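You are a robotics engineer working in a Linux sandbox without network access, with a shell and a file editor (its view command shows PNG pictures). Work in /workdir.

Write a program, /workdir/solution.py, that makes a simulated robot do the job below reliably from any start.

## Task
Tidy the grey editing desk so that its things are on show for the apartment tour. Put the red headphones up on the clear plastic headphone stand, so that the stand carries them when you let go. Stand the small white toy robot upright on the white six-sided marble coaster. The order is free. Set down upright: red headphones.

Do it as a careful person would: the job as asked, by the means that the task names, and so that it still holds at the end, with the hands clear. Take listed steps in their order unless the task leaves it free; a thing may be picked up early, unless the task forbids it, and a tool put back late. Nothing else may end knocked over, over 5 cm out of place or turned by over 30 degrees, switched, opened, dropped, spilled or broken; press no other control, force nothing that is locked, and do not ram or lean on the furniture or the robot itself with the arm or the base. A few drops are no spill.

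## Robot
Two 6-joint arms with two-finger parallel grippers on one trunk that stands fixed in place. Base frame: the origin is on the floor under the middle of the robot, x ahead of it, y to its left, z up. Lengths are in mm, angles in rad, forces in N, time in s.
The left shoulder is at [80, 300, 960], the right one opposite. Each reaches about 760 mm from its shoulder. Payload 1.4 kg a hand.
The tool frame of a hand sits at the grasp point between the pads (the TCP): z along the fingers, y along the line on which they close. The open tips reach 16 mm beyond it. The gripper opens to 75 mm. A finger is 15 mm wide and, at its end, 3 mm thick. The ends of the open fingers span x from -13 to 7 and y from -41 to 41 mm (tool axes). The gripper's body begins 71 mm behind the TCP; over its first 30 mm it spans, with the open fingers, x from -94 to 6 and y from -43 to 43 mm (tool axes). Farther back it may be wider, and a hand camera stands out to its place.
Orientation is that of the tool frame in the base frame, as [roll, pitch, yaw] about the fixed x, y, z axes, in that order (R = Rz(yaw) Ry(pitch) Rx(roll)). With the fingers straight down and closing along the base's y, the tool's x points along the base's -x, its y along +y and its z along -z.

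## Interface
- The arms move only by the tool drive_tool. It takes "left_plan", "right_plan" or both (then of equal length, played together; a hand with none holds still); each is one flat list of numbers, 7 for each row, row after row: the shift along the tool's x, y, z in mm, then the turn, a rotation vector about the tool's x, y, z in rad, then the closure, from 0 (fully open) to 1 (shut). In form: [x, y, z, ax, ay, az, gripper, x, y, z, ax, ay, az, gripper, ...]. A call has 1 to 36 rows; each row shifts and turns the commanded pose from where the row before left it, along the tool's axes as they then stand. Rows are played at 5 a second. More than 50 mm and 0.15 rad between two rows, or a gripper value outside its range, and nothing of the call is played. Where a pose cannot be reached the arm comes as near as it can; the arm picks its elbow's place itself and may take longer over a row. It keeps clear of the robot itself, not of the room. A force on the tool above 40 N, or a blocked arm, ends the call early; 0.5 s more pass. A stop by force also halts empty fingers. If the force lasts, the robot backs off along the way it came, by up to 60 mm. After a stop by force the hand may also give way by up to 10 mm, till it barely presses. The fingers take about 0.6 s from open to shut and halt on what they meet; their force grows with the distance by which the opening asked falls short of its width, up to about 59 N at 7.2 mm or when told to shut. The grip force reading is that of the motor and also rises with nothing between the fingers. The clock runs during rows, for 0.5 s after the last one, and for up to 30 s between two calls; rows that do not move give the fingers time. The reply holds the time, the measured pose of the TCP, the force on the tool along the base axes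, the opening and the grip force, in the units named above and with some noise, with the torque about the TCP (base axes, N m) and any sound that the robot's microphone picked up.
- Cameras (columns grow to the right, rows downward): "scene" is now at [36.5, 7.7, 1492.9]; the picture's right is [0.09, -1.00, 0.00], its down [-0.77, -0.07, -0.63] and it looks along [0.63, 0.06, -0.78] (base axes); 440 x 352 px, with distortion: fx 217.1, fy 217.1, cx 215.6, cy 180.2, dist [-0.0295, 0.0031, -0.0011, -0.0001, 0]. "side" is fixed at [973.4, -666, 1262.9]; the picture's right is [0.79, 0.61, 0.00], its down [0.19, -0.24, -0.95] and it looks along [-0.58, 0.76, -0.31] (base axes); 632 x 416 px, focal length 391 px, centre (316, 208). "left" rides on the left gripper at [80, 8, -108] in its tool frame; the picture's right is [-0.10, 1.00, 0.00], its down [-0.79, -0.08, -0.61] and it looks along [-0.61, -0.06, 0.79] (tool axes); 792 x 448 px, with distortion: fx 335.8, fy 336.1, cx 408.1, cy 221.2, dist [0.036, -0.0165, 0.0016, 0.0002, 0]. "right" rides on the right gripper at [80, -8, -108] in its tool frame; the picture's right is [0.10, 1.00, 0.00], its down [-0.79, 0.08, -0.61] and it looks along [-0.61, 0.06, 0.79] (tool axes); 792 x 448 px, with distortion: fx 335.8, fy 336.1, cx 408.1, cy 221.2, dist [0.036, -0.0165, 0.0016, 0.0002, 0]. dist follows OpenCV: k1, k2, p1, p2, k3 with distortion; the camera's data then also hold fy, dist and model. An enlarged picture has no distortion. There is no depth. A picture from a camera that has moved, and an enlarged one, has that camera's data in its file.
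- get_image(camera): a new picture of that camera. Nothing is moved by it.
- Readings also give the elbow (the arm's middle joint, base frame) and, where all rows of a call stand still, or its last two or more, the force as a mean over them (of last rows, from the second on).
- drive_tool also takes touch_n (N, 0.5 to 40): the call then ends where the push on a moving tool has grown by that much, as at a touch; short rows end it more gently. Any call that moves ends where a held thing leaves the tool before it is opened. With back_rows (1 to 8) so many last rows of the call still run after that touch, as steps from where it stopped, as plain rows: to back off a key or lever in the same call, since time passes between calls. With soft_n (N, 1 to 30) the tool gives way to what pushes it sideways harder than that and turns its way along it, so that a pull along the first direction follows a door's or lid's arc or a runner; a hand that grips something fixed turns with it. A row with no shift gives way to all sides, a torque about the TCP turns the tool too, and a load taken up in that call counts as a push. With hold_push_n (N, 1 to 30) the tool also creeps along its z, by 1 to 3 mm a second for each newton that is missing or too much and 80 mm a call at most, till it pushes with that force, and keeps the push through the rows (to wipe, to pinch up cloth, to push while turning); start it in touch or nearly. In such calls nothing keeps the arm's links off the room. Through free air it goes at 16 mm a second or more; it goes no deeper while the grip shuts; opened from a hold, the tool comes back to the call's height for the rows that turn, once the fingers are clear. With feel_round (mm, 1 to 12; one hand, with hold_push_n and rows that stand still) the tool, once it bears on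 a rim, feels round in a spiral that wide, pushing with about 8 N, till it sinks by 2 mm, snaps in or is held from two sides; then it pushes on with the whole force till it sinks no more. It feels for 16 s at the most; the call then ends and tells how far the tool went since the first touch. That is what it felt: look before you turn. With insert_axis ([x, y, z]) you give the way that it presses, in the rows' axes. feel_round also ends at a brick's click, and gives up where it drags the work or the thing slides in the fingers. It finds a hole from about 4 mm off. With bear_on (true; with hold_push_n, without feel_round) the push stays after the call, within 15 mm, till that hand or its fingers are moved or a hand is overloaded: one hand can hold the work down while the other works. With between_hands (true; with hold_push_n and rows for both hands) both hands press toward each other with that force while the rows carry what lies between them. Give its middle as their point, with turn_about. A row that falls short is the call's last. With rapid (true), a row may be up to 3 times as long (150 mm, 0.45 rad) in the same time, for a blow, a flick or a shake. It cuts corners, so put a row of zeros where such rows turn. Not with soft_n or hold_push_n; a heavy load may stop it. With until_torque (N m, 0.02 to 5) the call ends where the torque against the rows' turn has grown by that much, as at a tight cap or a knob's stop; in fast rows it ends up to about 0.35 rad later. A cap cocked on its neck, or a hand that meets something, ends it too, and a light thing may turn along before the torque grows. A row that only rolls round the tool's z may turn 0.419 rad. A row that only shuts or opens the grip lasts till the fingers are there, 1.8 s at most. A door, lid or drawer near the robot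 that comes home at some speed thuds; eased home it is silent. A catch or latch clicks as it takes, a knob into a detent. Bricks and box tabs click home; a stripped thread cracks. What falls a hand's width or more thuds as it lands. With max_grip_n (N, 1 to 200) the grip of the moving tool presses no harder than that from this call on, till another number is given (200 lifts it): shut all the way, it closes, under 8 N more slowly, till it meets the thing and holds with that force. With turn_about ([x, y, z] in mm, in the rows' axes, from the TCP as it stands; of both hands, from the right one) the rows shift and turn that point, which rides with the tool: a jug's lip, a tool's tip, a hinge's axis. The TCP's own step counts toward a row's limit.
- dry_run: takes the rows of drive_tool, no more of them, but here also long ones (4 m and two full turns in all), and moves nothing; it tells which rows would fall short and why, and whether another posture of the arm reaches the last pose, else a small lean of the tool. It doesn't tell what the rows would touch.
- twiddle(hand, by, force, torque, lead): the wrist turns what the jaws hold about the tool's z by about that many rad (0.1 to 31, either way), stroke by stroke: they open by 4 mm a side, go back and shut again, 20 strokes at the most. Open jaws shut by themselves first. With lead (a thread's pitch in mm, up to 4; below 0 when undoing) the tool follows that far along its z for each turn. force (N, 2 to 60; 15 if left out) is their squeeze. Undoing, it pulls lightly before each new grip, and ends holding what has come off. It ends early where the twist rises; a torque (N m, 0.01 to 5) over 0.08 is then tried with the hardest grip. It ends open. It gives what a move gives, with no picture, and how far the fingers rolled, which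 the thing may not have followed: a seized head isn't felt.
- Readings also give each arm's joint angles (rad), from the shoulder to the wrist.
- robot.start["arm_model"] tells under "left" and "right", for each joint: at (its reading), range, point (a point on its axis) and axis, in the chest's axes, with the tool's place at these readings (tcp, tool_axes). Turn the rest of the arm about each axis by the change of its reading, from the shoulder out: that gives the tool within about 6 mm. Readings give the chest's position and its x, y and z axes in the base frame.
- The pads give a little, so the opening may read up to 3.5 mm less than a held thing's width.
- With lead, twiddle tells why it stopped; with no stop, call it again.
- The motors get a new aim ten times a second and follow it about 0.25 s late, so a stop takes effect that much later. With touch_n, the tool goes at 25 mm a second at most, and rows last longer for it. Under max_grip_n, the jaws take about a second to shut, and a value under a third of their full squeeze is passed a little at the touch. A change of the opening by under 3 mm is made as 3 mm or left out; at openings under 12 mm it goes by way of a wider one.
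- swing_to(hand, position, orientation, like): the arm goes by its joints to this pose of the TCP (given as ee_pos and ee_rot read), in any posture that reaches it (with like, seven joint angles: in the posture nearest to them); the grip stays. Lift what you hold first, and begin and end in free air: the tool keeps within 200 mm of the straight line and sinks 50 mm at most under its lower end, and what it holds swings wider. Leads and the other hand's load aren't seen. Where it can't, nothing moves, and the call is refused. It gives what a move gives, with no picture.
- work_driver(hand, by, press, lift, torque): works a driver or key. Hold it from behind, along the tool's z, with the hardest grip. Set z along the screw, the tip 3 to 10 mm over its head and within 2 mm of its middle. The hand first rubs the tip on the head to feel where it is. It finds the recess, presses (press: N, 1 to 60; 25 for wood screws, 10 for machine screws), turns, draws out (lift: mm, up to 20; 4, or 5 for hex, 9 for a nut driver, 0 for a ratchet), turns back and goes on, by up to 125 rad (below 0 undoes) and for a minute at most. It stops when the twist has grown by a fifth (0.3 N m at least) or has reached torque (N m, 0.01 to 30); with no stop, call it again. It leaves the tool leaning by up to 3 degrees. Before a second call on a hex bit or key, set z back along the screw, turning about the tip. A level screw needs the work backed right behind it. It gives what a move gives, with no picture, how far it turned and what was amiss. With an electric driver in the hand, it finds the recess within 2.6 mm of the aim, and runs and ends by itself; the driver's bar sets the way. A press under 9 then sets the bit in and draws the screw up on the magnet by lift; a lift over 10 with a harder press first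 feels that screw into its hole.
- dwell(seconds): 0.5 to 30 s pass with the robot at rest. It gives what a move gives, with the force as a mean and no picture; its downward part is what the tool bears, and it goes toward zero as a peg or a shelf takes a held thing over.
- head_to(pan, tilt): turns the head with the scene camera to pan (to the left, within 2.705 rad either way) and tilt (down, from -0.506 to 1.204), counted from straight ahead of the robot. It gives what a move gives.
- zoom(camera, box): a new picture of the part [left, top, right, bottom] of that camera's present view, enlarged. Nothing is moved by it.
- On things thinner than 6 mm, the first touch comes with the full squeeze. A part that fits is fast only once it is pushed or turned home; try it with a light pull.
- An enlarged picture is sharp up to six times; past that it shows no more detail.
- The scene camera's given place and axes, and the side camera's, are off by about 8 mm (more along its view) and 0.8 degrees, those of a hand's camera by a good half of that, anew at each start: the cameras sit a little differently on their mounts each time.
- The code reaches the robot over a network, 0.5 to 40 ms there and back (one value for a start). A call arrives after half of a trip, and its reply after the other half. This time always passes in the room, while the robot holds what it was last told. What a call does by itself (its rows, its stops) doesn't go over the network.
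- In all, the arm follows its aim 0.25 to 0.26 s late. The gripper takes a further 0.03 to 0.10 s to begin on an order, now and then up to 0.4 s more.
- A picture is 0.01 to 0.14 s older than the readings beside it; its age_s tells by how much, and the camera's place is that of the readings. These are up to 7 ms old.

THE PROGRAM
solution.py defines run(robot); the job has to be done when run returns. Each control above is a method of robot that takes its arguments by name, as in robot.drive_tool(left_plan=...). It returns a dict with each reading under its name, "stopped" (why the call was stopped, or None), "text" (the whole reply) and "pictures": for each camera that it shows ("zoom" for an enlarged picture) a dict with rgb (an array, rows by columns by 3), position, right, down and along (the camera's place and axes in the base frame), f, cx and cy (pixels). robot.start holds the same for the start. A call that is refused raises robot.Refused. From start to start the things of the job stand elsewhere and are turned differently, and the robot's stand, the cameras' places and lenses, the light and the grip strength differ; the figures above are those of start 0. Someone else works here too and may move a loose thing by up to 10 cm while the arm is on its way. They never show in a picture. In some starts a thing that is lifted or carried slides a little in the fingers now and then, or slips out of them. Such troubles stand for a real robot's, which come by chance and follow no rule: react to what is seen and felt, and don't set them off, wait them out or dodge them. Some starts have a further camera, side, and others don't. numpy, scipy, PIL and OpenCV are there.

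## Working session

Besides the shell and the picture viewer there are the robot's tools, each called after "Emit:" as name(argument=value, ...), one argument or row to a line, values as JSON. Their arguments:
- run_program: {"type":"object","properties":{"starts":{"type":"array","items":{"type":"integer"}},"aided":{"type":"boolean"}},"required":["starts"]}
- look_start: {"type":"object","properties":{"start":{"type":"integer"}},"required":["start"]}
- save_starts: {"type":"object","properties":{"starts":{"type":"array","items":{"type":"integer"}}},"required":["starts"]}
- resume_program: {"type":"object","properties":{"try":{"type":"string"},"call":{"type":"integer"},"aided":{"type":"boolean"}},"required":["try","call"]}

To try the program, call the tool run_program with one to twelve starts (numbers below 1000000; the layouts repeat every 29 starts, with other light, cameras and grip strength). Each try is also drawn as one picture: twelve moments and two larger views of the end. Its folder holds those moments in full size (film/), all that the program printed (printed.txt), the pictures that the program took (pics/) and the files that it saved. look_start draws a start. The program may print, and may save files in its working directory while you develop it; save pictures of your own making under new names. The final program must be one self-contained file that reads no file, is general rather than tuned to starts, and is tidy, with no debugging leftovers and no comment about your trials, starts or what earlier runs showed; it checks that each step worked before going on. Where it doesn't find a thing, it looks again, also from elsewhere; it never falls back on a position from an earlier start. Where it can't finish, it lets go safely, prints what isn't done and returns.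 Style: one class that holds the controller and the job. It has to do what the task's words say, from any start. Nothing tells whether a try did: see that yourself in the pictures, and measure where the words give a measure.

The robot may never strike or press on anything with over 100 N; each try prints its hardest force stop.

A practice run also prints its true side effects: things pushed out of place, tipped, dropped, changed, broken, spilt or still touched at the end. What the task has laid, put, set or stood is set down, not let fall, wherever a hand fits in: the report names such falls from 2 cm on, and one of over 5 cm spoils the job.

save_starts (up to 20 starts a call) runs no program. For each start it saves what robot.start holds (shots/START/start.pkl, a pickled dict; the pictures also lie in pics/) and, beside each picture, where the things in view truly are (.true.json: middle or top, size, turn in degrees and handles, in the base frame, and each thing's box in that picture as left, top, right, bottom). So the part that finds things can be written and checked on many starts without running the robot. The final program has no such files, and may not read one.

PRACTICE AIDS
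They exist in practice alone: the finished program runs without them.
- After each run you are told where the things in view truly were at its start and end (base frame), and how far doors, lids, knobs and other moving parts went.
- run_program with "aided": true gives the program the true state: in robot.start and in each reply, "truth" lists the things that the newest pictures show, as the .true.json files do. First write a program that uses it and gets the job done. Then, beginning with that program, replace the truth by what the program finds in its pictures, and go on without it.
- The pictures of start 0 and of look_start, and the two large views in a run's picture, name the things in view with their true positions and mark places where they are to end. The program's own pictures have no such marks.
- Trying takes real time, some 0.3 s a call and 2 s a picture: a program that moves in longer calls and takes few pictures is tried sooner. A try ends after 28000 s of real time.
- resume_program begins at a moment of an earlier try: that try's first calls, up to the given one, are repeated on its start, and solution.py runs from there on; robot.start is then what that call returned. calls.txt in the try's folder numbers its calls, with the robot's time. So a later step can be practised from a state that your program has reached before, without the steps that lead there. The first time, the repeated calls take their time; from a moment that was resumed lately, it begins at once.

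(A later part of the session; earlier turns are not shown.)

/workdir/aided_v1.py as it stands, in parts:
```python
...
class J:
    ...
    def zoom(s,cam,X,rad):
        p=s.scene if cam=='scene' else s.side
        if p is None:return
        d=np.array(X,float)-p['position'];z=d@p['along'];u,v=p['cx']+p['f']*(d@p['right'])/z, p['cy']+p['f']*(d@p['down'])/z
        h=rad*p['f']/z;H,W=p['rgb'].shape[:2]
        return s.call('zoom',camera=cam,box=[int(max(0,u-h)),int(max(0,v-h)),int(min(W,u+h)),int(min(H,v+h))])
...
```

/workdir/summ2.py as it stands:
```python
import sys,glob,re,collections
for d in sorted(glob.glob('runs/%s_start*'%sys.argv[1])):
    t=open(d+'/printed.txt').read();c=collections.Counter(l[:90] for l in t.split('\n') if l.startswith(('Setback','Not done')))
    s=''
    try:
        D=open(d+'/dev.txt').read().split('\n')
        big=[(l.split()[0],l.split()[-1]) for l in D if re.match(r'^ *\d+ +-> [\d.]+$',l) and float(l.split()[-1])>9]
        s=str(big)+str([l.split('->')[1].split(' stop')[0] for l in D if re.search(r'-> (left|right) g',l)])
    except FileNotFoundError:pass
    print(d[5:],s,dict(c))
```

Emit:
run_program(
  starts=[401,402,403,404,405,406,407,408,409,410,411,412],
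)

```text
start 401: the program ran to its end; ended at 99 s after 100 calls; force stops 0; side effects: none; picture: runs/029_start401/film.png
truly, at the start (base frame, mm): red headphones middle [460.0, 63.0, 794.0], turned 45.0 degrees; headphone stand middle [730.0, -194.0, 880.0], turned -11.0 degrees; toy robot middle [709.0, 207.0, 917.0], turned -93.0 degrees; marble coaster middle [668.0, -46.0, 765.0], turned -43.0 degrees; wide video plug middle [308.0, 451.0, 764.0], turned -148.0 degrees; charging cable middle [616.0, 341.0, 763.0]; memory stick middle [244.0, 565.0, 864.0], turned -41.0 degrees; left monitor middle [392.0, 615.0, 935.0], turned -26.0 degrees; left monitor screen middle [383.0, 599.0, 1080.0], turned to -0.0 degrees (shut -2.0, open 18.0); left desk drawer middle [139.0, 447.0, 683.0], slid to 0.0 (shut 0.0, open 300.0); right monitor middle [779.0, 228.0, 935.0], turned -66.0 degrees; right desk drawer middle [595.0, -9.0, 683.0], slid to 0.0 (shut 0.0, open 180.0); left white drawer middle [228.0, 672.0, 792.0], slid to 0.0 (shut 0.0, open 180.0); right monitor screen middle [762.0, 221.0, 1080.0], turned to -0.0 degrees (shut -2.0, open 18.0); card reader middle [228.0, 692.0, 868.0], turned -57.0 degrees; printer power button middle [829.0, -356.0, 777.0], slid to -0.0 (shut 0.0, open 2.0)
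truly, at the end (base frame, mm): red headphones middle [729.0, -196.0, 904.0], turned 91.0 degrees; headphone stand middle [730.0, -194.0, 880.0], turned -11.0 degrees; toy robot middle [673.0, -48.0, 819.0], turned -120.0 degrees; marble coaster middle [668.0, -46.0, 765.0], turned -43.0 degrees; wide video plug middle [308.0, 451.0, 764.0], turned -148.0 degrees; memory stick middle [244.0, 565.0, 864.0], turned -41.0 degrees; left monitor screen middle [383.0, 599.0, 1080.0], turned to -0.0 degrees (shut -2.0, open 18.0); left monitor middle [392.0, 615.0, 935.0], turned -26.0 degrees; charging cable middle [616.0, 341.0, 763.0]; left desk drawer middle [139.0, 447.0, 683.0], slid to 0.0 (shut 0.0, open 300.0); left white drawer middle [228.0, 672.0, 792.0], slid to 0.0 (shut 0.0, open 180.0)
truly, parts that move: left monitor screen turns from -2 (shut) to 18 (open) degrees: -0 at the start, -0 to -0 on the way, -0 at the end; left desk drawer slides from 0 (shut) to 300 (open) mm: 0 at the start, 0 to 0 on the way, 0 at the end; right desk drawer slides from 0 (shut) to 180 (open) mm: 0 at the start, 0 to 0 on the way, 0 at the end; left white drawer slides from 0 (shut) to 180 (open) mm: 0 at the start, 0 to 0 on the way, 0 at the end; right monitor screen turns from -2 (shut) to 18 (open) degrees: -0 at the start, -0.1 to -0 on the way, -0.1 at the end; printer power button slides from 0 (shut) to 2 (open) mm: -0 at the start, -0 to -0 on the way, -0 at the end; left monitor power button slides from 0 (shut) to 2 (open) mm: -0 at the start, -0 to -0 on the way, -0 at the end; right white drawer slides from 0 (shut) to 180 (open) mm: 0 at the start, 0 to 0 on the way, 0 at the end
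Done: the headphones on the stand.
Done: the toy on the coaster.
calls 100 cpu 23

start 402: the program ran to its end; ended at 97 s after 102 calls; force stops 0; side effects: none; picture: runs/029_start402/film.png
truly, at the start (base frame, mm): red headphones middle [460.0, -7.0, 794.0], turned 45.0 degrees; headphone stand middle [809.0, -249.0, 880.0], turned -12.0 degrees; toy robot middle [709.0, 136.0, 917.0], turned -93.0 degrees; marble coaster middle [582.0, -177.0, 765.0], turned -23.0 degrees; wide video plug middle [308.0, 380.0, 764.0], turned -148.0 degrees; left monitor middle [392.0, 544.0, 935.0], turned -26.0 degrees; memory stick middle [244.0, 495.0, 864.0], turned -41.0 degrees; charging cable middle [616.0, 270.0, 763.0]; left monitor screen middle [383.0, 528.0, 1080.0], turned to -0.0 degrees (shut -2.0, open 18.0); left desk drawer middle [139.0, 376.0, 683.0], slid to 0.0 (shut 0.0, open 300.0); right desk drawer middle [595.0, -80.0, 683.0], slid to 0.0 (shut 0.0, open 180.0); left white drawer middle [228.0, 601.0, 792.0], slid to 0.0 (shut 0.0, open 180.0); card reader middle [228.0, 621.0, 868.0], turned -57.0 degrees; plug adapter middle [157.0, 595.0, 863.0], turned -20.0 degrees; right monitor middle [779.0, 157.0, 935.0], turned -66.0 degrees; right monitor screen middle [762.0, 150.0, 1080.0], turned to -0.0 degrees (shut -2.0, open 18.0)
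truly, at the end (base frame, mm): red headphones middle [808.0, -249.0, 904.0], turned 76.0 degrees; headphone stand middle [809.0, -249.0, 880.0], turned -12.0 degrees; toy robot middle [583.0, -176.0, 819.0], turned -141.0 degrees; marble coaster middle [582.0, -178.0, 765.0], turned -23.0 degrees; wide video plug middle [308.0, 380.0, 764.0], turned -148.0 degrees; memory stick middle [244.0, 495.0, 864.0], turned -41.0 degrees; left monitor screen middle [383.0, 528.0, 1080.0], turned to -0.0 degrees (shut -2.0, open 18.0); left monitor middle [392.0, 544.0, 935.0], turned -26.0 degrees; card reader middle [228.0, 621.0, 868.0], turned -57.0 degrees; left white drawer middle [228.0, 601.0, 792.0], slid to 0.0 (shut 0.0, open 180.0); left desk drawer middle [139.0, 376.0, 683.0], slid to 0.0 (shut 0.0, open 300.0); charging cable middle [616.0, 270.0, 763.0]; right desk drawer middle [595.0, -80.0, 683.0], slid to 0.0 (shut 0.0, open 180.0)
truly, parts that move: left monitor screen turns from -2 (shut) to 18 (open) degrees: -0 at the start, -0 to -0 on the way, -0 at the end; left desk drawer slides from 0 (shut) to 300 (open) mm: 0 at the start, 0 to 0 on the way, 0 at the end; right desk drawer slides from 0 (shut) to 180 (open) mm: 0 at the start, 0 to 0 on the way, 0 at the end; left white drawer slides from 0 (shut) to 180 (open) mm: 0 at the start, 0 to 0 on the way, 0 at the end; right monitor screen turns from -2 (shut) to 18 (open) degrees: -0 at the start, -0.1 to -0 on the way, -0.1 at the end; left monitor power button slides from 0 (shut) to 2 (open) mm: -0 at the start, -0 to -0 on the way, -0 at the end; right white drawer slides from 0 (shut) to 180 (open) mm: 0 at the start, 0 to 0 on the way, 0 at the end; right monitor power button slides from 0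 (shut) to 2 (open) mm: -0 at the start, -0 to -0 on the way, -0 at the end
Done: the headphones on the stand.
Done: the toy on the coaster.
calls 102 cpu 19

start 403: the program ran to its end; ended at 97 s after 99 calls; force stops 0; side effects: none; picture: runs/029_start403/film.png
truly, at the start (base frame, mm): red headphones middle [425.0, 28.0, 794.0], turned 45.0 degrees; headphone stand middle [664.0, -298.0, 880.0], turned 111.0 degrees; toy robot middle [674.0, 172.0, 917.0], turned -93.0 degrees; marble coaster middle [594.0, -147.0, 765.0], turned 35.0 degrees; video cable middle [390.0, 434.0, 763.0]; wide video plug middle [273.0, 416.0, 764.0], turned -148.0 degrees; left monitor middle [356.0, 580.0, 935.0], turned -26.0 degrees; left monitor screen middle [347.0, 563.0, 1080.0], turned to -0.0 degrees (shut -2.0, open 18.0); right desk drawer middle [560.0, -45.0, 683.0], slid to 0.0 (shut 0.0, open 180.0); right monitor middle [744.0, 192.0, 935.0], turned -66.0 degrees; right monitor screen middle [726.0, 186.0, 1080.0], turned to -0.0 degrees (shut -2.0, open 18.0); left white drawer middle [192.0, 637.0, 792.0], slid to 0.0 (shut 0.0, open 180.0); right white drawer middle [759.0, 70.0, 792.0], slid to 0.0 (shut 0.0, open 180.0)
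truly, at the end (base frame, mm): red headphones middle [664.0, -298.0, 904.0], turned 78.0 degrees; headphone stand middle [664.0, -298.0, 880.0], turned 111.0 degrees; toy robot middle [599.0, -148.0, 819.0], turned -140.0 degrees; marble coaster middle [594.0, -147.0, 765.0], turned 35.0 degrees; wide video plug middle [273.0, 416.0, 764.0], turned -148.0 degrees; video cable middle [390.0, 434.0, 763.0]; left monitor screen middle [347.0, 563.0, 1080.0], turned to -0.0 degrees (shut -2.0, open 18.0); left monitor middle [356.0, 580.0, 935.0], turned -26.0 degrees; charging cable middle [580.0, 306.0, 763.0]; left white drawer middle [192.0, 637.0, 792.0], slid to 0.0 (shut 0.0, open 180.0); right monitor screen middle [726.0, 186.0, 1080.0], turned to -0.1 degrees (shut -2.0, open 18.0); right desk drawer middle [560.0, -45.0, 683.0], slid to 0.0 (shut 0.0, open 180.0); right monitor middle [744.0, 192.0, 935.0], turned -66.0 degrees
truly, parts that move: left monitor screen turns from -2 (shut) to 18 (open) degrees: -0 at the start, -0 to -0 on the way, -0 at the end; right desk drawer slides from 0 (shut) to 180 (open) mm: 0 at the start, 0 to 0 on the way, 0 at the end; right monitor screen turns from -2 (shut) to 18 (open) degrees: -0 at the start, -0.1 to -0 on the way, -0.1 at the end; left white drawer slides from 0 (shut) to 180 (open) mm: 0 at the start, 0 to 0 on the way, 0 at the end; right white drawer slides from 0 (shut) to 180 (open) mm: 0 at the start, 0 to 0 on the way, 0 at the end; left monitor power button slides from 0 (shut) to 2 (open) mm: -0 at the start, -0 to -0 on the way, -0 at the end; right monitor power button slides from 0 (shut) to 2 (open) mm: -0 at the start, -0 to -0 on the way, -0 at the end; printer print button slides from 0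 (shut) to 2 (open) mm: -0 at the start, -0 to -0 on the way, -0 at the end
Done: the headphones on the stand.
Done: the toy on the coaster.
calls 99 cpu 18

start 404: the program ran to its end; ended at 112 s after 104 calls; force stops 0; side effects: none; picture: runs/029_start404/film.png
truly, at the start (base frame, mm): red headphones middle [425.0, 28.0, 794.0], turned 45.0 degrees; headphone stand middle [802.0, -187.0, 880.0], turned -146.0 degrees; toy robot middle [674.0, 172.0, 917.0], turned -93.0 degrees; marble coaster middle [574.0, -153.0, 765.0], turned -19.0 degrees; wide video plug middle [273.0, 416.0, 764.0], turned -148.0 degrees; left monitor middle [356.0, 580.0, 935.0], turned -26.0 degrees; memory stick middle [208.0, 530.0, 864.0], turned -41.0 degrees; left monitor screen middle [347.0, 563.0, 1080.0], turned to -0.0 degrees (shut -2.0, open 18.0); right desk drawer middle [560.0, -45.0, 683.0], slid to 0.0 (shut 0.0, open 180.0); right monitor middle [744.0, 192.0, 935.0], turned -66.0 degrees; right monitor screen middle [726.0, 186.0, 1080.0], turned to -0.0 degrees (shut -2.0, open 18.0); left white drawer middle [192.0, 637.0, 792.0], slid to 0.0 (shut 0.0, open 180.0); right white drawer middle [759.0, 70.0, 792.0], slid to 0.0 (shut 0.0, open 180.0)
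truly, at the end (base frame, mm): red headphones middle [808.0, -193.0, 904.0], turned 45.0 degrees; headphone stand middle [802.0, -186.0, 880.0], turned -145.0 degrees; toy robot middle [574.0, -151.0, 819.0], turned -140.0 degrees; marble coaster middle [574.0, -153.0, 765.0], turned -19.0 degrees; wide video plug middle [273.0, 416.0, 764.0], turned -148.0 degrees; left monitor screen middle [347.0, 563.0, 1080.0], turned to -0.0 degrees (shut -2.0, open 18.0); memory stick middle [208.0, 530.0, 864.0], turned -41.0 degrees; left monitor middle [356.0, 580.0, 935.0], turned -26.0 degrees; charging cable middle [580.0, 306.0, 763.0]; left white drawer middle [192.0, 637.0, 792.0], slid to 0.0 (shut 0.0, open 180.0); right monitor screen middle [726.0, 186.0, 1080.0], turned to -0.1 degrees (shut -2.0, open 18.0); right desk drawer middle [560.0, -45.0, 683.0], slid to 0.0 (shut 0.0, open 180.0)
truly, parts that move: left monitor screen turns from -2 (shut) to 18 (open) degrees: -0 at the start, -0 to -0 on the way, -0 at the end; right desk drawer slides from 0 (shut) to 180 (open) mm: 0 at the start, 0 to 0 on the way, 0 at the end; right monitor screen turns from -2 (shut) to 18 (open) degrees: -0 at the start, -0.1 to -0 on the way, -0.1 at the end; left white drawer slides from 0 (shut) to 180 (open) mm: 0 at the start, 0 to 0 on the way, 0 at the end; right white drawer slides from 0 (shut) to 180 (open) mm: 0 at the start, 0 to 0 on the way, 0 at the end; left monitor power button slides from 0 (shut) to 2 (open) mm: -0 at the start, -0 to -0 on the way, -0 at the end; right monitor power button slides from 0 (shut) to 2 (open) mm: -0 at the start, -0 to -0 on the way, -0 at the end; printer print button slides from 0 (shut) to 2 (open) mm: -0 at the start,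 -0 to -0 on the way, -0 at the end
Done: the headphones on the stand.
Done: the toy on the coaster.
calls 104 cpu 27

start 405: the program ran to its end; ended at 93 s after 99 calls; force stops 0; side effects: none; picture: runs/029_start405/film.png
truly, at the start (base frame, mm): red headphones middle [425.0, 28.0, 794.0], turned 45.0 degrees; headphone stand middle [804.0, -211.0, 880.0], turned -114.0 degrees; toy robot middle [674.0, 172.0, 917.0], turned -93.0 degrees; marble coaster middle [599.0, -141.0, 765.0], turned 51.0 degrees; wide video plug middle [273.0, 416.0, 764.0], turned -148.0 degrees; left monitor middle [356.0, 580.0, 935.0], turned -26.0 degrees; memory stick middle [208.0, 530.0, 864.0], turned -41.0 degrees; left monitor screen middle [347.0, 563.0, 1080.0], turned to -0.0 degrees (shut -2.0, open 18.0); right desk drawer middle [560.0, -45.0, 683.0], slid to 0.0 (shut 0.0, open 180.0); right monitor middle [744.0, 192.0, 935.0], turned -66.0 degrees; right monitor screen middle [726.0, 186.0, 1080.0], turned to -0.0 degrees (shut -2.0, open 18.0); left white drawer middle [192.0, 637.0, 792.0], slid to 0.0 (shut 0.0, open 180.0); card reader middle [192.0, 656.0, 868.0], turned -57.0 degrees; printer power button middle [794.0, -391.0, 777.0], slid to -0.0 (shut 0.0, open 2.0); right white drawer middle [759.0, 70.0, 792.0], slid to 0.0 (shut 0.0, open 180.0)
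truly, at the end (base frame, mm): red headphones middle [803.0, -213.0, 905.0], turned 90.0 degrees; headphone stand middle [804.0, -211.0, 880.0], turned -114.0 degrees; toy robot middle [603.0, -140.0, 819.0], turned -141.0 degrees; marble coaster middle [599.0, -141.0, 765.0], turned 51.0 degrees; wide video plug middle [273.0, 416.0, 764.0], turned -148.0 degrees; left monitor screen middle [347.0, 563.0, 1080.0], turned to -0.0 degrees (shut -2.0, open 18.0); memory stick middle [208.0, 530.0, 864.0], turned -41.0 degrees; left monitor middle [356.0, 580.0, 935.0], turned -26.0 degrees; charging cable middle [580.0, 306.0, 763.0]; card reader middle [192.0, 656.0, 868.0], turned -57.0 degrees; left white drawer middle [192.0, 637.0, 792.0], slid to 0.0 (shut 0.0, open 180.0); plug adapter middle [122.0, 631.0, 863.0], turned -20.0 degrees; right monitor screen middle [726.0, 186.0, 1080.0], turned to -0.1 degrees (shut -2.0, open 18.0); right desk drawer middle [560.0, -45.0, 683.0], slid to 0.0 (shut 0.0, open 180.0); right monitor middle [744.0, 192.0, 935.0], turned -66.0 degrees
truly, parts that move: left monitor screen turns from -2 (shut) to 18 (open) degrees: -0 at the start, -0 to -0 on the way, -0 at the end; right desk drawer slides from 0 (shut) to 180 (open) mm: 0 at the start, 0 to 0 on the way, 0 at the end; right monitor screen turns from -2 (shut) to 18 (open) degrees: -0 at the start, -0.1 to -0 on the way, -0.1 at the end; left white drawer slides from 0 (shut) to 180 (open) mm: 0 at the start, 0 to 0 on the way, 0 at the end; printer power button slides from 0 (shut) to 2 (open) mm: -0 at the start, -0 to -0 on the way, -0 at the end; right white drawer slides from 0 (shut) to 180 (open) mm: 0 at the start, 0 to 0 on the way, 0 at the end; left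 monitor power button slides from 0 (shut) to 2 (open) mm: -0 at the start, -0 to -0 on the way, -0 at the end; right monitor power button slides from 0 (shut) to 2 (open) mm: -0 at the start, -0 to -0 on the way, -0 at the end
Done: the headphones on the stand.
Done: the toy on the coaster.
calls 99 cpu 17

start 406: the program ran to its end; ended at 111 s after 113 calls; force stops 0; side effects: none; picture: runs/029_start406/film.png
truly, at the start (base frame, mm): red headphones middle [425.0, 28.0, 794.0], turned 45.0 degrees; headphone stand middle [634.0, -265.0, 880.0], turned -151.0 degrees; toy robot middle [674.0, 172.0, 917.0], turned -93.0 degrees; marble coaster middle [695.0, -104.0, 765.0], turned 142.0 degrees; wide video plug middle [273.0, 416.0, 764.0], turned -148.0 degrees; left monitor middle [356.0, 580.0, 935.0], turned -26.0 degrees; memory stick middle [208.0, 530.0, 864.0], turned -41.0 degrees; left monitor screen middle [347.0, 563.0, 1080.0], turned to -0.0 degrees (shut -2.0, open 18.0); right desk drawer middle [560.0, -45.0, 683.0], slid to 0.0 (shut 0.0, open 180.0); right monitor middle [744.0, 192.0, 935.0], turned -66.0 degrees; right monitor screen middle [726.0, 186.0, 1080.0], turned to -0.0 degrees (shut -2.0, open 18.0); left white drawer middle [192.0, 637.0, 792.0], slid to 0.0 (shut 0.0, open 180.0); card reader middle [192.0, 656.0, 868.0], turned -57.0 degrees; plug adapter middle [122.0, 631.0, 863.0], turned -20.0 degrees; right white drawer middle [759.0, 70.0, 792.0], slid to 0.0 (shut 0.0, open 180.0)
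truly, at the end (base frame, mm): red headphones middle [631.0, -267.0, 904.0], turned 96.0 degrees; headphone stand middle [634.0, -265.0, 880.0], turned -151.0 degrees; toy robot middle [706.0, -107.0, 819.0], turned -120.0 degrees; marble coaster middle [695.0, -104.0, 765.0], turned 142.0 degrees; wide video plug middle [273.0, 416.0, 764.0], turned -148.0 degrees; left monitor screen middle [347.0, 563.0, 1080.0], turned to -0.0 degrees (shut -2.0, open 18.0); memory stick middle [208.0, 530.0, 864.0], turned -41.0 degrees; left monitor middle [356.0, 580.0, 935.0], turned -26.0 degrees; charging cable middle [580.0, 306.0, 763.0]; card reader middle [192.0, 656.0, 868.0], turned -57.0 degrees; left white drawer middle [192.0, 637.0, 792.0], slid to 0.0 (shut 0.0, open 180.0); right monitor screen middle [726.0, 186.0, 1080.0], turned to -0.1 degrees (shut -2.0, open 18.0); right desk drawer middle [560.0, -45.0, 683.0], slid to 0.0 (shut 0.0, open 180.0); right monitor middle [744.0, 192.0, 935.0], turned -66.0 degrees
truly, parts that move: left monitor screen turns from -2 (shut) to 18 (open) degrees: -0 at the start, -0 to -0 on the way, -0 at the end; right desk drawer slides from 0 (shut) to 180 (open) mm: 0 at the start, 0 to 0 on the way, 0 at the end; right monitor screen turns from -2 (shut) to 18 (open) degrees: -0 at the start, -0.1 to -0 on the way, -0.1 at the end; left white drawer slides from 0 (shut) to 180 (open) mm: 0 at the start, 0 to 0 on the way, 0 at the end; right white drawer slides from 0 (shut) to 180 (open) mm: 0 at the start, 0 to 0 on the way, 0 at the end; left monitor power button slides from 0 (shut) to 2 (open) mm: -0 at the start, -0 to -0 on the way, -0 at the end; right monitor power button slides from 0 (shut) to 2 (open) mm: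 -0 at the start, -0 to -0 on the way, -0 at the end; printer print button slides from 0 (shut) to 2 (open) mm: -0 at the start, -0 to -0 on the way, -0 at the end
Done: the headphones on the stand.
Done: the toy on the coaster.
calls 113 cpu 22

start 407: the program ran to its end; ended at 96 s after 99 calls; force stops 0; side effects: none; picture: runs/029_start407/film.png
truly, at the start (base frame, mm): red headphones middle [460.0, 63.0, 794.0], turned 45.0 degrees; headphone stand middle [660.0, -215.0, 880.0], turned -68.0 degrees; toy robot middle [709.0, 207.0, 917.0], turned -93.0 degrees; marble coaster middle [566.0, -80.0, 765.0], turned 61.0 degrees; video cable middle [426.0, 469.0, 763.0]; wide video plug middle [308.0, 451.0, 764.0], turned -148.0 degrees; memory stick middle [244.0, 565.0, 864.0], turned -41.0 degrees; left monitor middle [392.0, 615.0, 935.0], turned -26.0 degrees; left monitor screen middle [383.0, 599.0, 1080.0], turned to -0.0 degrees (shut -2.0, open 18.0); left desk drawer middle [139.0, 447.0, 683.0], slid to 0.0 (shut 0.0, open 300.0); right monitor middle [779.0, 228.0, 935.0], turned -66.0 degrees; right desk drawer middle [595.0, -9.0, 683.0], slid to 0.0 (shut 0.0, open 180.0); left white drawer middle [228.0, 672.0, 792.0], slid to 0.0 (shut 0.0, open 180.0); right monitor screen middle [762.0, 221.0, 1080.0], turned to -0.0 degrees (shut -2.0, open 18.0); card reader middle [228.0, 692.0, 868.0], turned -57.0 degrees; printer print button middle [805.0, -380.0, 777.0], slid to -0.0 (shut 0.0, open 2.0)
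truly, at the end (base frame, mm): red headphones middle [663.0, -213.0, 905.0], turned 88.0 degrees; headphone stand middle [660.0, -215.0, 880.0], turned -68.0 degrees; toy robot middle [569.0, -74.0, 819.0], turned -132.0 degrees; marble coaster middle [566.0, -80.0, 765.0], turned 61.0 degrees; wide video plug middle [308.0, 451.0, 764.0], turned -148.0 degrees; video cable middle [426.0, 469.0, 763.0]; memory stick middle [244.0, 565.0, 864.0], turned -41.0 degrees; left monitor screen middle [383.0, 599.0, 1080.0], turned to -0.0 degrees (shut -2.0, open 18.0); left monitor middle [392.0, 615.0, 935.0], turned -26.0 degrees; charging cable middle [616.0, 341.0, 763.0]; left desk drawer middle [139.0, 447.0, 683.0], slid to 0.0 (shut 0.0, open 300.0); card reader middle [228.0, 692.0, 868.0], turned -57.0 degrees; left white drawer middle [228.0, 672.0, 792.0], slid to 0.0 (shut 0.0, open 180.0)
truly, parts that move: left monitor screen turns from -2 (shut) to 18 (open) degrees: -0 at the start, -0 to -0 on the way, -0 at the end; left desk drawer slides from 0 (shut) to 300 (open) mm: 0 at the start, 0 to 0 on the way, 0 at the end; right desk drawer slides from 0 (shut) to 180 (open) mm: 0 at the start, 0 to 0 on the way, 0 at the end; left white drawer slides from 0 (shut) to 180 (open) mm: 0 at the start, 0 to 0 on the way, 0 at the end; right monitor screen turns from -2 (shut) to 18 (open) degrees: -0 at the start, -0.1 to -0 on the way, -0.1 at the end; printer print button slides from 0 (shut) to 2 (open) mm: -0 at the start, -0 to -0 on the way, -0 at the end; printer power button slides from 0 (shut) to 2 (open) mm: -0 at the start, -0 to -0 on the way, -0 at the end; left monitor power button slides from 0 (shut) to 2 (open) mm: -0 at the start, -0 to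 -0 on the way, -0 at the end
Done: the headphones on the stand.
Done: the toy on the coaster.
calls 99 cpu 19

start 408: the program ran to its end; ended at 156 s after 153 calls; force stops 0; side effects: none; picture: runs/029_start408/film.png
truly, at the start (base frame, mm): red headphones middle [425.0, 28.0, 794.0], turned 45.0 degrees; headphone stand middle [751.0, -223.0, 880.0], turned -1.0 degrees; toy robot middle [674.0, 172.0, 917.0], turned -93.0 degrees; marble coaster middle [648.0, -78.0, 765.0], turned 26.0 degrees; power adapter middle [472.0, 348.0, 771.0], turned 125.0 degrees; video cable middle [390.0, 434.0, 763.0]; wide video plug middle [343.0, 432.0, 764.0], turned 144.0 degrees; wide video plug middle [273.0, 416.0, 764.0], turned -148.0 degrees; left monitor power button middle [562.0, 442.0, 936.0], slid to -0.0 (shut 0.0, open 2.0); charging cable middle [580.0, 306.0, 763.0]; left monitor middle [356.0, 580.0, 935.0], turned -26.0 degrees; memory stick middle [208.0, 530.0, 864.0], turned -41.0 degrees; left monitor screen middle [347.0, 563.0, 1080.0], turned to -0.0 degrees (shut -2.0, open 18.0); right desk drawer middle [560.0, -45.0, 683.0], slid to 0.0 (shut 0.0, open 180.0); right monitor middle [744.0, 192.0, 935.0], turned -66.0 degrees; right monitor screen middle [726.0, 186.0, 1080.0], turned to -0.0 degrees (shut -2.0, open 18.0)
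truly, at the end (base frame, mm): red headphones middle [749.0, -225.0, 904.0], turned 84.0 degrees; headphone stand middle [751.0, -223.0, 880.0], turned -1.0 degrees; toy robot middle [651.0, -81.0, 819.0], turned -64.0 degrees; marble coaster middle [648.0, -78.0, 765.0], turned 26.0 degrees; wide video plug middle [343.0, 432.0, 764.0], turned 144.0 degrees; wide video plug middle [273.0, 416.0, 764.0], turned -148.0 degrees; left monitor screen middle [347.0, 563.0, 1080.0], turned to -0.0 degrees (shut -2.0, open 18.0); video cable middle [390.0, 434.0, 763.0]; power adapter middle [472.0, 348.0, 771.0], turned 125.0 degrees; memory stick middle [208.0, 530.0, 864.0], turned -41.0 degrees; left monitor middle [356.0, 580.0, 935.0], turned -26.0 degrees; charging cable middle [580.0, 306.0, 763.0]; card reader middle [192.0, 656.0, 868.0], turned -57.0 degrees; left white drawer middle [192.0, 637.0, 792.0], slid to 0.0 (shut 0.0, open 180.0); right monitor screen middle [726.0, 186.0, 1080.0], turned to -0.1 degrees (shut -2.0, open 18.0); right desk drawer middle [560.0, -45.0, 683.0], slid to 0.0 (shut 0.0, open 180.0)
truly, parts that move: left monitor power button slides from 0 (shut) to 2 (open) mm: -0 at the start, -0 to -0 on the way, -0 at the end; left monitor screen turns from -2 (shut) to 18 (open) degrees: -0 at the start, -0 to -0 on the way, -0 at the end; right desk drawer slides from 0 (shut) to 180 (open) mm: 0 at the start, 0 to 0 on the way, 0 at the end; right monitor screen turns from -2 (shut) to 18 (open) degrees: -0 at the start, -0.1 to -0 on the way, -0.1 at the end; left white drawer slides from 0 (shut) to 180 (open) mm: 0 at the start, 0 to 0 on the way, 0 at the end; right white drawer slides from 0 (shut) to 180 (open) mm: 0 at the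 start, 0 to 0 on the way, 0 at the end; right monitor power button slides from 0 (shut) to 2 (open) mm: -0 at the start, -0 to -0 on the way, -0 at the end; printer print button slides from 0 (shut) to 2 (open) mm: -0 at the start, -0 to -0 on the way, -0 at the end
Setback with the headphones: the load slipped out of the fingers.
Setback with the toy: the load slipped out of the fingers.
Done: the headphones on the stand.
Done: the toy on the coaster.
calls 153 cpu 36

start 409: the program ran to its end; ended at 100 s after 97 calls; force stops 0; side effects: none; picture: runs/029_start409/film.png
truly, at the start (base frame, mm): red headphones middle [460.0, -7.0, 794.0], turned 45.0 degrees; headphone stand middle [793.0, -255.0, 880.0], turned 108.0 degrees; toy robot middle [709.0, 136.0, 917.0], turned -93.0 degrees; marble coaster middle [599.0, -214.0, 765.0], turned 138.0 degrees; wide video plug middle [308.0, 380.0, 764.0], turned -148.0 degrees; left monitor middle [392.0, 544.0, 935.0], turned -26.0 degrees; charging cable middle [616.0, 270.0, 763.0]; left monitor screen middle [383.0, 528.0, 1080.0], turned to -0.0 degrees (shut -2.0, open 18.0); left desk drawer middle [139.0, 376.0, 683.0], slid to 0.0 (shut 0.0, open 300.0); right desk drawer middle [595.0, -80.0, 683.0], slid to 0.0 (shut 0.0, open 180.0); left white drawer middle [228.0, 601.0, 792.0], slid to 0.0 (shut 0.0, open 180.0); right monitor middle [779.0, 157.0, 935.0], turned -66.0 degrees; right monitor screen middle [762.0, 150.0, 1080.0], turned to -0.0 degrees (shut -2.0, open 18.0)
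truly, at the end (base frame, mm): red headphones middle [794.0, -253.0, 905.0], turned 82.0 degrees; headphone stand middle [793.0, -254.0, 880.0], turned 108.0 degrees; toy robot middle [603.0, -218.0, 819.0], turned -142.0 degrees; marble coaster middle [599.0, -214.0, 765.0], turned 138.0 degrees; wide video plug middle [308.0, 380.0, 764.0], turned -148.0 degrees; memory stick middle [244.0, 495.0, 864.0], turned -41.0 degrees; left monitor screen middle [383.0, 528.0, 1080.0], turned to -0.0 degrees (shut -2.0, open 18.0); left monitor middle [392.0, 544.0, 935.0], turned -26.0 degrees; card reader middle [228.0, 621.0, 868.0], turned -57.0 degrees; left white drawer middle [228.0, 601.0, 792.0], slid to 0.0 (shut 0.0, open 180.0); left desk drawer middle [139.0, 376.0, 683.0], slid to 0.0 (shut 0.0, open 300.0); charging cable middle [616.0, 270.0, 763.0]; right desk drawer middle [595.0, -80.0, 683.0], slid to 0.0 (shut 0.0, open 180.0)
truly, parts that move: left monitor screen turns from -2 (shut) to 18 (open) degrees: -0 at the start, -0 to -0 on the way, -0 at the end; left desk drawer slides from 0 (shut) to 300 (open) mm: 0 at the start, 0 to 0 on the way, 0 at the end; right desk drawer slides from 0 (shut) to 180 (open) mm: 0 at the start, 0 to 0 on the way, 0 at the end; left white drawer slides from 0 (shut) to 180 (open) mm: 0 at the start, 0 to 0 on the way, 0 at the end; right monitor screen turns from -2 (shut) to 18 (open) degrees: -0 at the start, -0.1 to -0 on the way, -0.1 at the end; left monitor power button slides from 0 (shut) to 2 (open) mm: -0 at the start, -0 to -0 on the way, -0 at the end; right white drawer slides from 0 (shut) to 180 (open) mm: 0 at the start, 0 to 0 on the way, 0 at the end; right monitor power button slides from 0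 (shut) to 2 (open) mm: -0 at the start, -0 to -0 on the way, -0 at the end
Done: the headphones on the stand.
Done: the toy on the coaster.
calls 97 cpu 22

start 410: the program ran to its end; ended at 122 s after 125 calls; force stops 0; side effects: none; picture: runs/029_start410/film.png
truly, at the start (base frame, mm): red headphones middle [460.0, 63.0, 794.0], turned 45.0 degrees; headphone stand middle [676.0, -272.0, 880.0], turned 105.0 degrees; toy robot middle [709.0, 207.0, 917.0], turned -93.0 degrees; marble coaster middle [655.0, -56.0, 765.0], turned -74.0 degrees; video cable middle [426.0, 469.0, 763.0]; wide video plug middle [308.0, 451.0, 764.0], turned -148.0 degrees; left monitor middle [392.0, 615.0, 935.0], turned -26.0 degrees; left monitor screen middle [383.0, 599.0, 1080.0], turned to -0.0 degrees (shut -2.0, open 18.0); left desk drawer middle [139.0, 447.0, 683.0], slid to 0.0 (shut 0.0, open 300.0); right monitor middle [779.0, 228.0, 935.0], turned -66.0 degrees; right desk drawer middle [595.0, -9.0, 683.0], slid to 0.0 (shut 0.0, open 180.0); left white drawer middle [228.0, 672.0, 792.0], slid to 0.0 (shut 0.0, open 180.0); right monitor screen middle [762.0, 221.0, 1080.0], turned to -0.0 degrees (shut -2.0, open 18.0); card reader middle [228.0, 692.0, 868.0], turned -57.0 degrees
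truly, at the end (base frame, mm): red headphones middle [675.0, -271.0, 904.0], turned 70.0 degrees; headphone stand middle [676.0, -272.0, 880.0], turned 105.0 degrees; toy robot middle [656.0, -57.0, 819.0], turned -129.0 degrees; marble coaster middle [655.0, -56.0, 765.0], turned -74.0 degrees; wide video plug middle [308.0, 451.0, 764.0], turned -148.0 degrees; memory stick middle [244.0, 565.0, 864.0], turned -41.0 degrees; left monitor screen middle [383.0, 599.0, 1080.0], turned to -0.0 degrees (shut -2.0, open 18.0); left monitor middle [392.0, 615.0, 935.0], turned -26.0 degrees; charging cable middle [616.0, 341.0, 763.0]; left desk drawer middle [139.0, 447.0, 683.0], slid to 0.0 (shut 0.0, open 300.0); card reader middle [228.0, 692.0, 868.0], turned -57.0 degrees; left white drawer middle [228.0, 672.0, 792.0], slid to 0.0 (shut 0.0, open 180.0)
truly, parts that move: left monitor screen turns from -2 (shut) to 18 (open) degrees: -0 at the start, -0 to -0 on the way, -0 at the end; left desk drawer slides from 0 (shut) to 300 (open) mm: 0 at the start, 0 to 0 on the way, 0 at the end; right desk drawer slides from 0 (shut) to 180 (open) mm: 0 at the start, 0 to 0 on the way, 0 at the end; left white drawer slides from 0 (shut) to 180 (open) mm: 0 at the start, 0 to 0 on the way, 0 at the end; right monitor screen turns from -2 (shut) to 18 (open) degrees: -0 at the start, -0.1 to -0 on the way, -0.1 at the end; left monitor power button slides from 0 (shut) to 2 (open) mm: -0 at the start, -0 to -0 on the way, -0 at the end; right white drawer slides from 0 (shut) to 180 (open) mm: 0 at the start, 0 to 0 on the way, 0 at the end; right monitor power button slides from 0 (shut) to 2 (open) mm: -0 at the start, -0 to -0 on the way, -0 at the end
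Setback with the headphones: the load slipped out of the fingers.
Done: the headphones on the stand.
Done: the toy on the coaster.
calls 125 cpu 23

start 411: the program ran to its end; ended at 125 s after 121 calls; force stops 0; side effects: none; picture: runs/029_start411/film.png
truly, at the start (base frame, mm): red headphones middle [495.0, 28.0, 794.0], turned 45.0 degrees; headphone stand middle [792.0, -249.0, 880.0], turned 131.0 degrees; toy robot middle [745.0, 172.0, 917.0], turned -93.0 degrees; marble coaster middle [622.0, -130.0, 765.0], turned 119.0 degrees; wide video plug middle [344.0, 416.0, 764.0], turned -148.0 degrees; video cable middle [461.0, 434.0, 763.0]; charging cable middle [651.0, 306.0, 763.0]; left monitor middle [427.0, 580.0, 935.0], turned -26.0 degrees; left desk drawer middle [175.0, 411.0, 683.0], slid to 0.0 (shut 0.0, open 300.0); left monitor screen middle [418.0, 563.0, 1080.0], turned to -0.0 degrees (shut -2.0, open 18.0); left white drawer middle [263.0, 637.0, 792.0], slid to 0.0 (shut 0.0, open 180.0); right desk drawer middle [631.0, -45.0, 683.0], slid to 0.0 (shut 0.0, open 180.0); right monitor middle [815.0, 192.0, 935.0], turned -66.0 degrees
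truly, at the end (base frame, mm): red headphones middle [790.0, -251.0, 906.0], turned 87.0 degrees; headphone stand middle [792.0, -249.0, 880.0], turned 131.0 degrees; toy robot middle [623.0, -132.0, 819.0], turned -141.0 degrees; marble coaster middle [622.0, -130.0, 765.0], turned 119.0 degrees; wide video plug middle [344.0, 416.0, 764.0], turned -148.0 degrees; memory stick middle [279.0, 530.0, 864.0], turned -41.0 degrees; left monitor screen middle [418.0, 563.0, 1080.0], turned to -0.0 degrees (shut -2.0, open 18.0); left monitor middle [427.0, 580.0, 935.0], turned -26.0 degrees; left desk drawer middle [175.0, 411.0, 683.0], slid to 0.0 (shut 0.0, open 300.0); left white drawer middle [263.0, 637.0, 792.0], slid to 0.0 (shut 0.0, open 180.0); charging cable middle [651.0, 306.0, 763.0]
truly, parts that move: left desk drawer slides from 0 (shut) to 300 (open) mm: 0 at the start, 0 to 0 on the way, 0 at the end; left monitor screen turns from -2 (shut) to 18 (open) degrees: -0 at the start, -0 to -0 on the way, -0 at the end; left white drawer slides from 0 (shut) to 180 (open) mm: 0 at the start, 0 to 0 on the way, 0 at the end; right desk drawer slides from 0 (shut) to 180 (open) mm: 0 at the start, 0 to 0 on the way, 0 at the end; left monitor power button slides from 0 (shut) to 2 (open) mm: -0 at the start, -0 to -0 on the way, -0 at the end; right white drawer slides from 0 (shut) to 180 (open) mm: 0 at the start, 0 to 0 on the way, 0 at the end; right monitor power button slides from 0 (shut) to 2 (open) mm: -0 at the start, -0 to -0 on the way, -0 at the end; right monitor screen turns from -2 (shut) to 18 (open) degrees: -0 at the start, -0.1 to -0 on the way, -0.1 at the end
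Setback with the headphones: the load slipped out of the fingers.
Done: the headphones on the stand.
Done: the toy on the coaster.
calls 121 cpu 28

start 412: the program ran to its end; ended at 95 s after 100 calls; force stops 0; side effects: none; picture: runs/029_start412/film.png
truly, at the start (base frame, mm): red headphones middle [425.0, 28.0, 794.0], turned 45.0 degrees; headphone stand middle [690.0, -279.0, 880.0], turned -18.0 degrees; toy robot middle [674.0, 172.0, 917.0], turned -93.0 degrees; marble coaster middle [643.0, -89.0, 765.0], turned 140.0 degrees; wide video plug middle [273.0, 416.0, 764.0], turned -148.0 degrees; charging cable middle [580.0, 306.0, 763.0]; left monitor middle [356.0, 580.0, 935.0], turned -26.0 degrees; memory stick middle [208.0, 530.0, 864.0], turned -41.0 degrees; left monitor screen middle [347.0, 563.0, 1080.0], turned to -0.0 degrees (shut -2.0, open 18.0); right desk drawer middle [560.0, -45.0, 683.0], slid to 0.0 (shut 0.0, open 180.0); right monitor middle [744.0, 192.0, 935.0], turned -66.0 degrees; right monitor screen middle [726.0, 186.0, 1080.0], turned to -0.0 degrees (shut -2.0, open 18.0); left white drawer middle [192.0, 637.0, 792.0], slid to 0.0 (shut 0.0, open 180.0); right white drawer middle [759.0, 70.0, 792.0], slid to 0.0 (shut 0.0, open 180.0)
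truly, at the end (base frame, mm): red headphones middle [692.0, -279.0, 904.0], turned 97.0 degrees; headphone stand middle [690.0, -279.0, 880.0], turned -18.0 degrees; toy robot middle [646.0, -91.0, 819.0], turned -130.0 degrees; marble coaster middle [643.0, -89.0, 765.0], turned 140.0 degrees; wide video plug middle [273.0, 416.0, 764.0], turned -148.0 degrees; left monitor screen middle [347.0, 563.0, 1080.0], turned to -0.0 degrees (shut -2.0, open 18.0); memory stick middle [208.0, 530.0, 864.0], turned -41.0 degrees; left monitor middle [356.0, 580.0, 935.0], turned -26.0 degrees; charging cable middle [580.0, 306.0, 763.0]; left white drawer middle [192.0, 637.0, 792.0], slid to 0.0 (shut 0.0, open 180.0); right desk drawer middle [560.0, -45.0, 683.0], slid to 0.0 (shut 0.0, open 180.0); right monitor screen middle [726.0, 186.0, 1080.0], turned to -0.1 degrees (shut -2.0, open 18.0)
truly, parts that move: left monitor screen turns from -2 (shut) to 18 (open) degrees: -0 at the start, -0 to -0 on the way, -0 at the end; right desk drawer slides from 0 (shut) to 180 (open) mm: 0 at the start, 0 to 0 on the way, 0 at the end; right monitor screen turns from -2 (shut) to 18 (open) degrees: -0 at the start, -0.1 to -0 on the way, -0.1 at the end; left white drawer slides from 0 (shut) to 180 (open) mm: 0 at the start, 0 to 0 on the way, 0 at the end; right white drawer slides from 0 (shut) to 180 (open) mm: 0 at the start, 0 to 0 on the way, 0 at the end; left monitor power button slides from 0 (shut) to 2 (open) mm: -0 at the start, -0 to -0 on the way, -0 at the end; right monitor power button slides from 0 (shut) to 2 (open) mm: -0 at the start, -0 to -0 on the way, -0 at the end; printer print button slides from 0 (shut) to 2 (open) mm: -0 at the start, -0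 to -0 on the way, -0 at the end
Done: the headphones on the stand.
Done: the toy on the coaster.
calls 100 cpu 17
```

```bash
cd /workdir && python summ2.py 029 && ls runs/029_start408/film | tail -4 && ls runs/029_start408/pics | tail -8 && python - <<'P'
import glob,cv2,numpy as np
rows=[]
for d in sorted(glob.glob('runs/029_start*')):
    f=sorted(glob.glob(d+'/pics/*zoom.png'))[-2:]
    ims=[cv2.imread(x) for x in f]
    ims=[cv2.resize(i,(160,200)) for i in ims]
    im=np.hstack(ims);cv2.putText(im,d[-3:],(4,16),0,.6,(0,255,255),2);rows.append(im)
cv2.imwrite('v/ends029.png',np.vstack([np.hstack(rows[k:k+4]) for k in range(0,12,4)]))
P
```

```text
029_start401 [('26', '18.2')][' right g3', ' left g0'] {}
029_start402 [('24', '13.6'), ('26', '35.9'), ('28', '31.4'), ('32', '9.5')][' right g3', ' left g2'] {}
029_start403 [('26', '9.5')][' right g0', ' left g2'] {}
029_start404 [('24', '13.2')][' right g3', ' left g2'] {}
029_start405 [('25', '16.4')][' right g3', ' left g0'] {}
029_start406 [][' right g0', ' left g4'] {}
029_start407 [('24', '21.3')][' right g0', ' left g0'] {}
029_start408 [('25', '30.9'), ('46', '21.7'), ('95', '20.2'), ('130', '9.3')][' right g3', ' right g3', ' left g2', ' right g4'] {'Setback with the headphones: the load slipped out of the fingers.': 1, 'Setback with the toy: the load slipped out of the fingers.': 1}
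029_start409 [('24', '27.4')][' right g3', ' left g4'] {}
029_start410 [('49', '11.1')][' right g0', ' right g10', ' left g2'] {'Setback with the headphones: the load slipped out of the fingers.': 1}
029_start411 [('24', '30.3'), ('46', '21.0'), ('54', '10.5')][' right g3', ' right g3', ' left g2'] {'Setback with the headphones: the load slipped out of the fingers.': 1}
029_start412 [][' right g0', ' left g2'] {}
08_109s.png
09_124s.png
10_147s.png
11_156s.png
174_zoom.json
174_zoom.png
175_zoom.json
175_zoom.png
176_zoom.json
176_zoom.png
177_zoom.json
177_zoom.png
```

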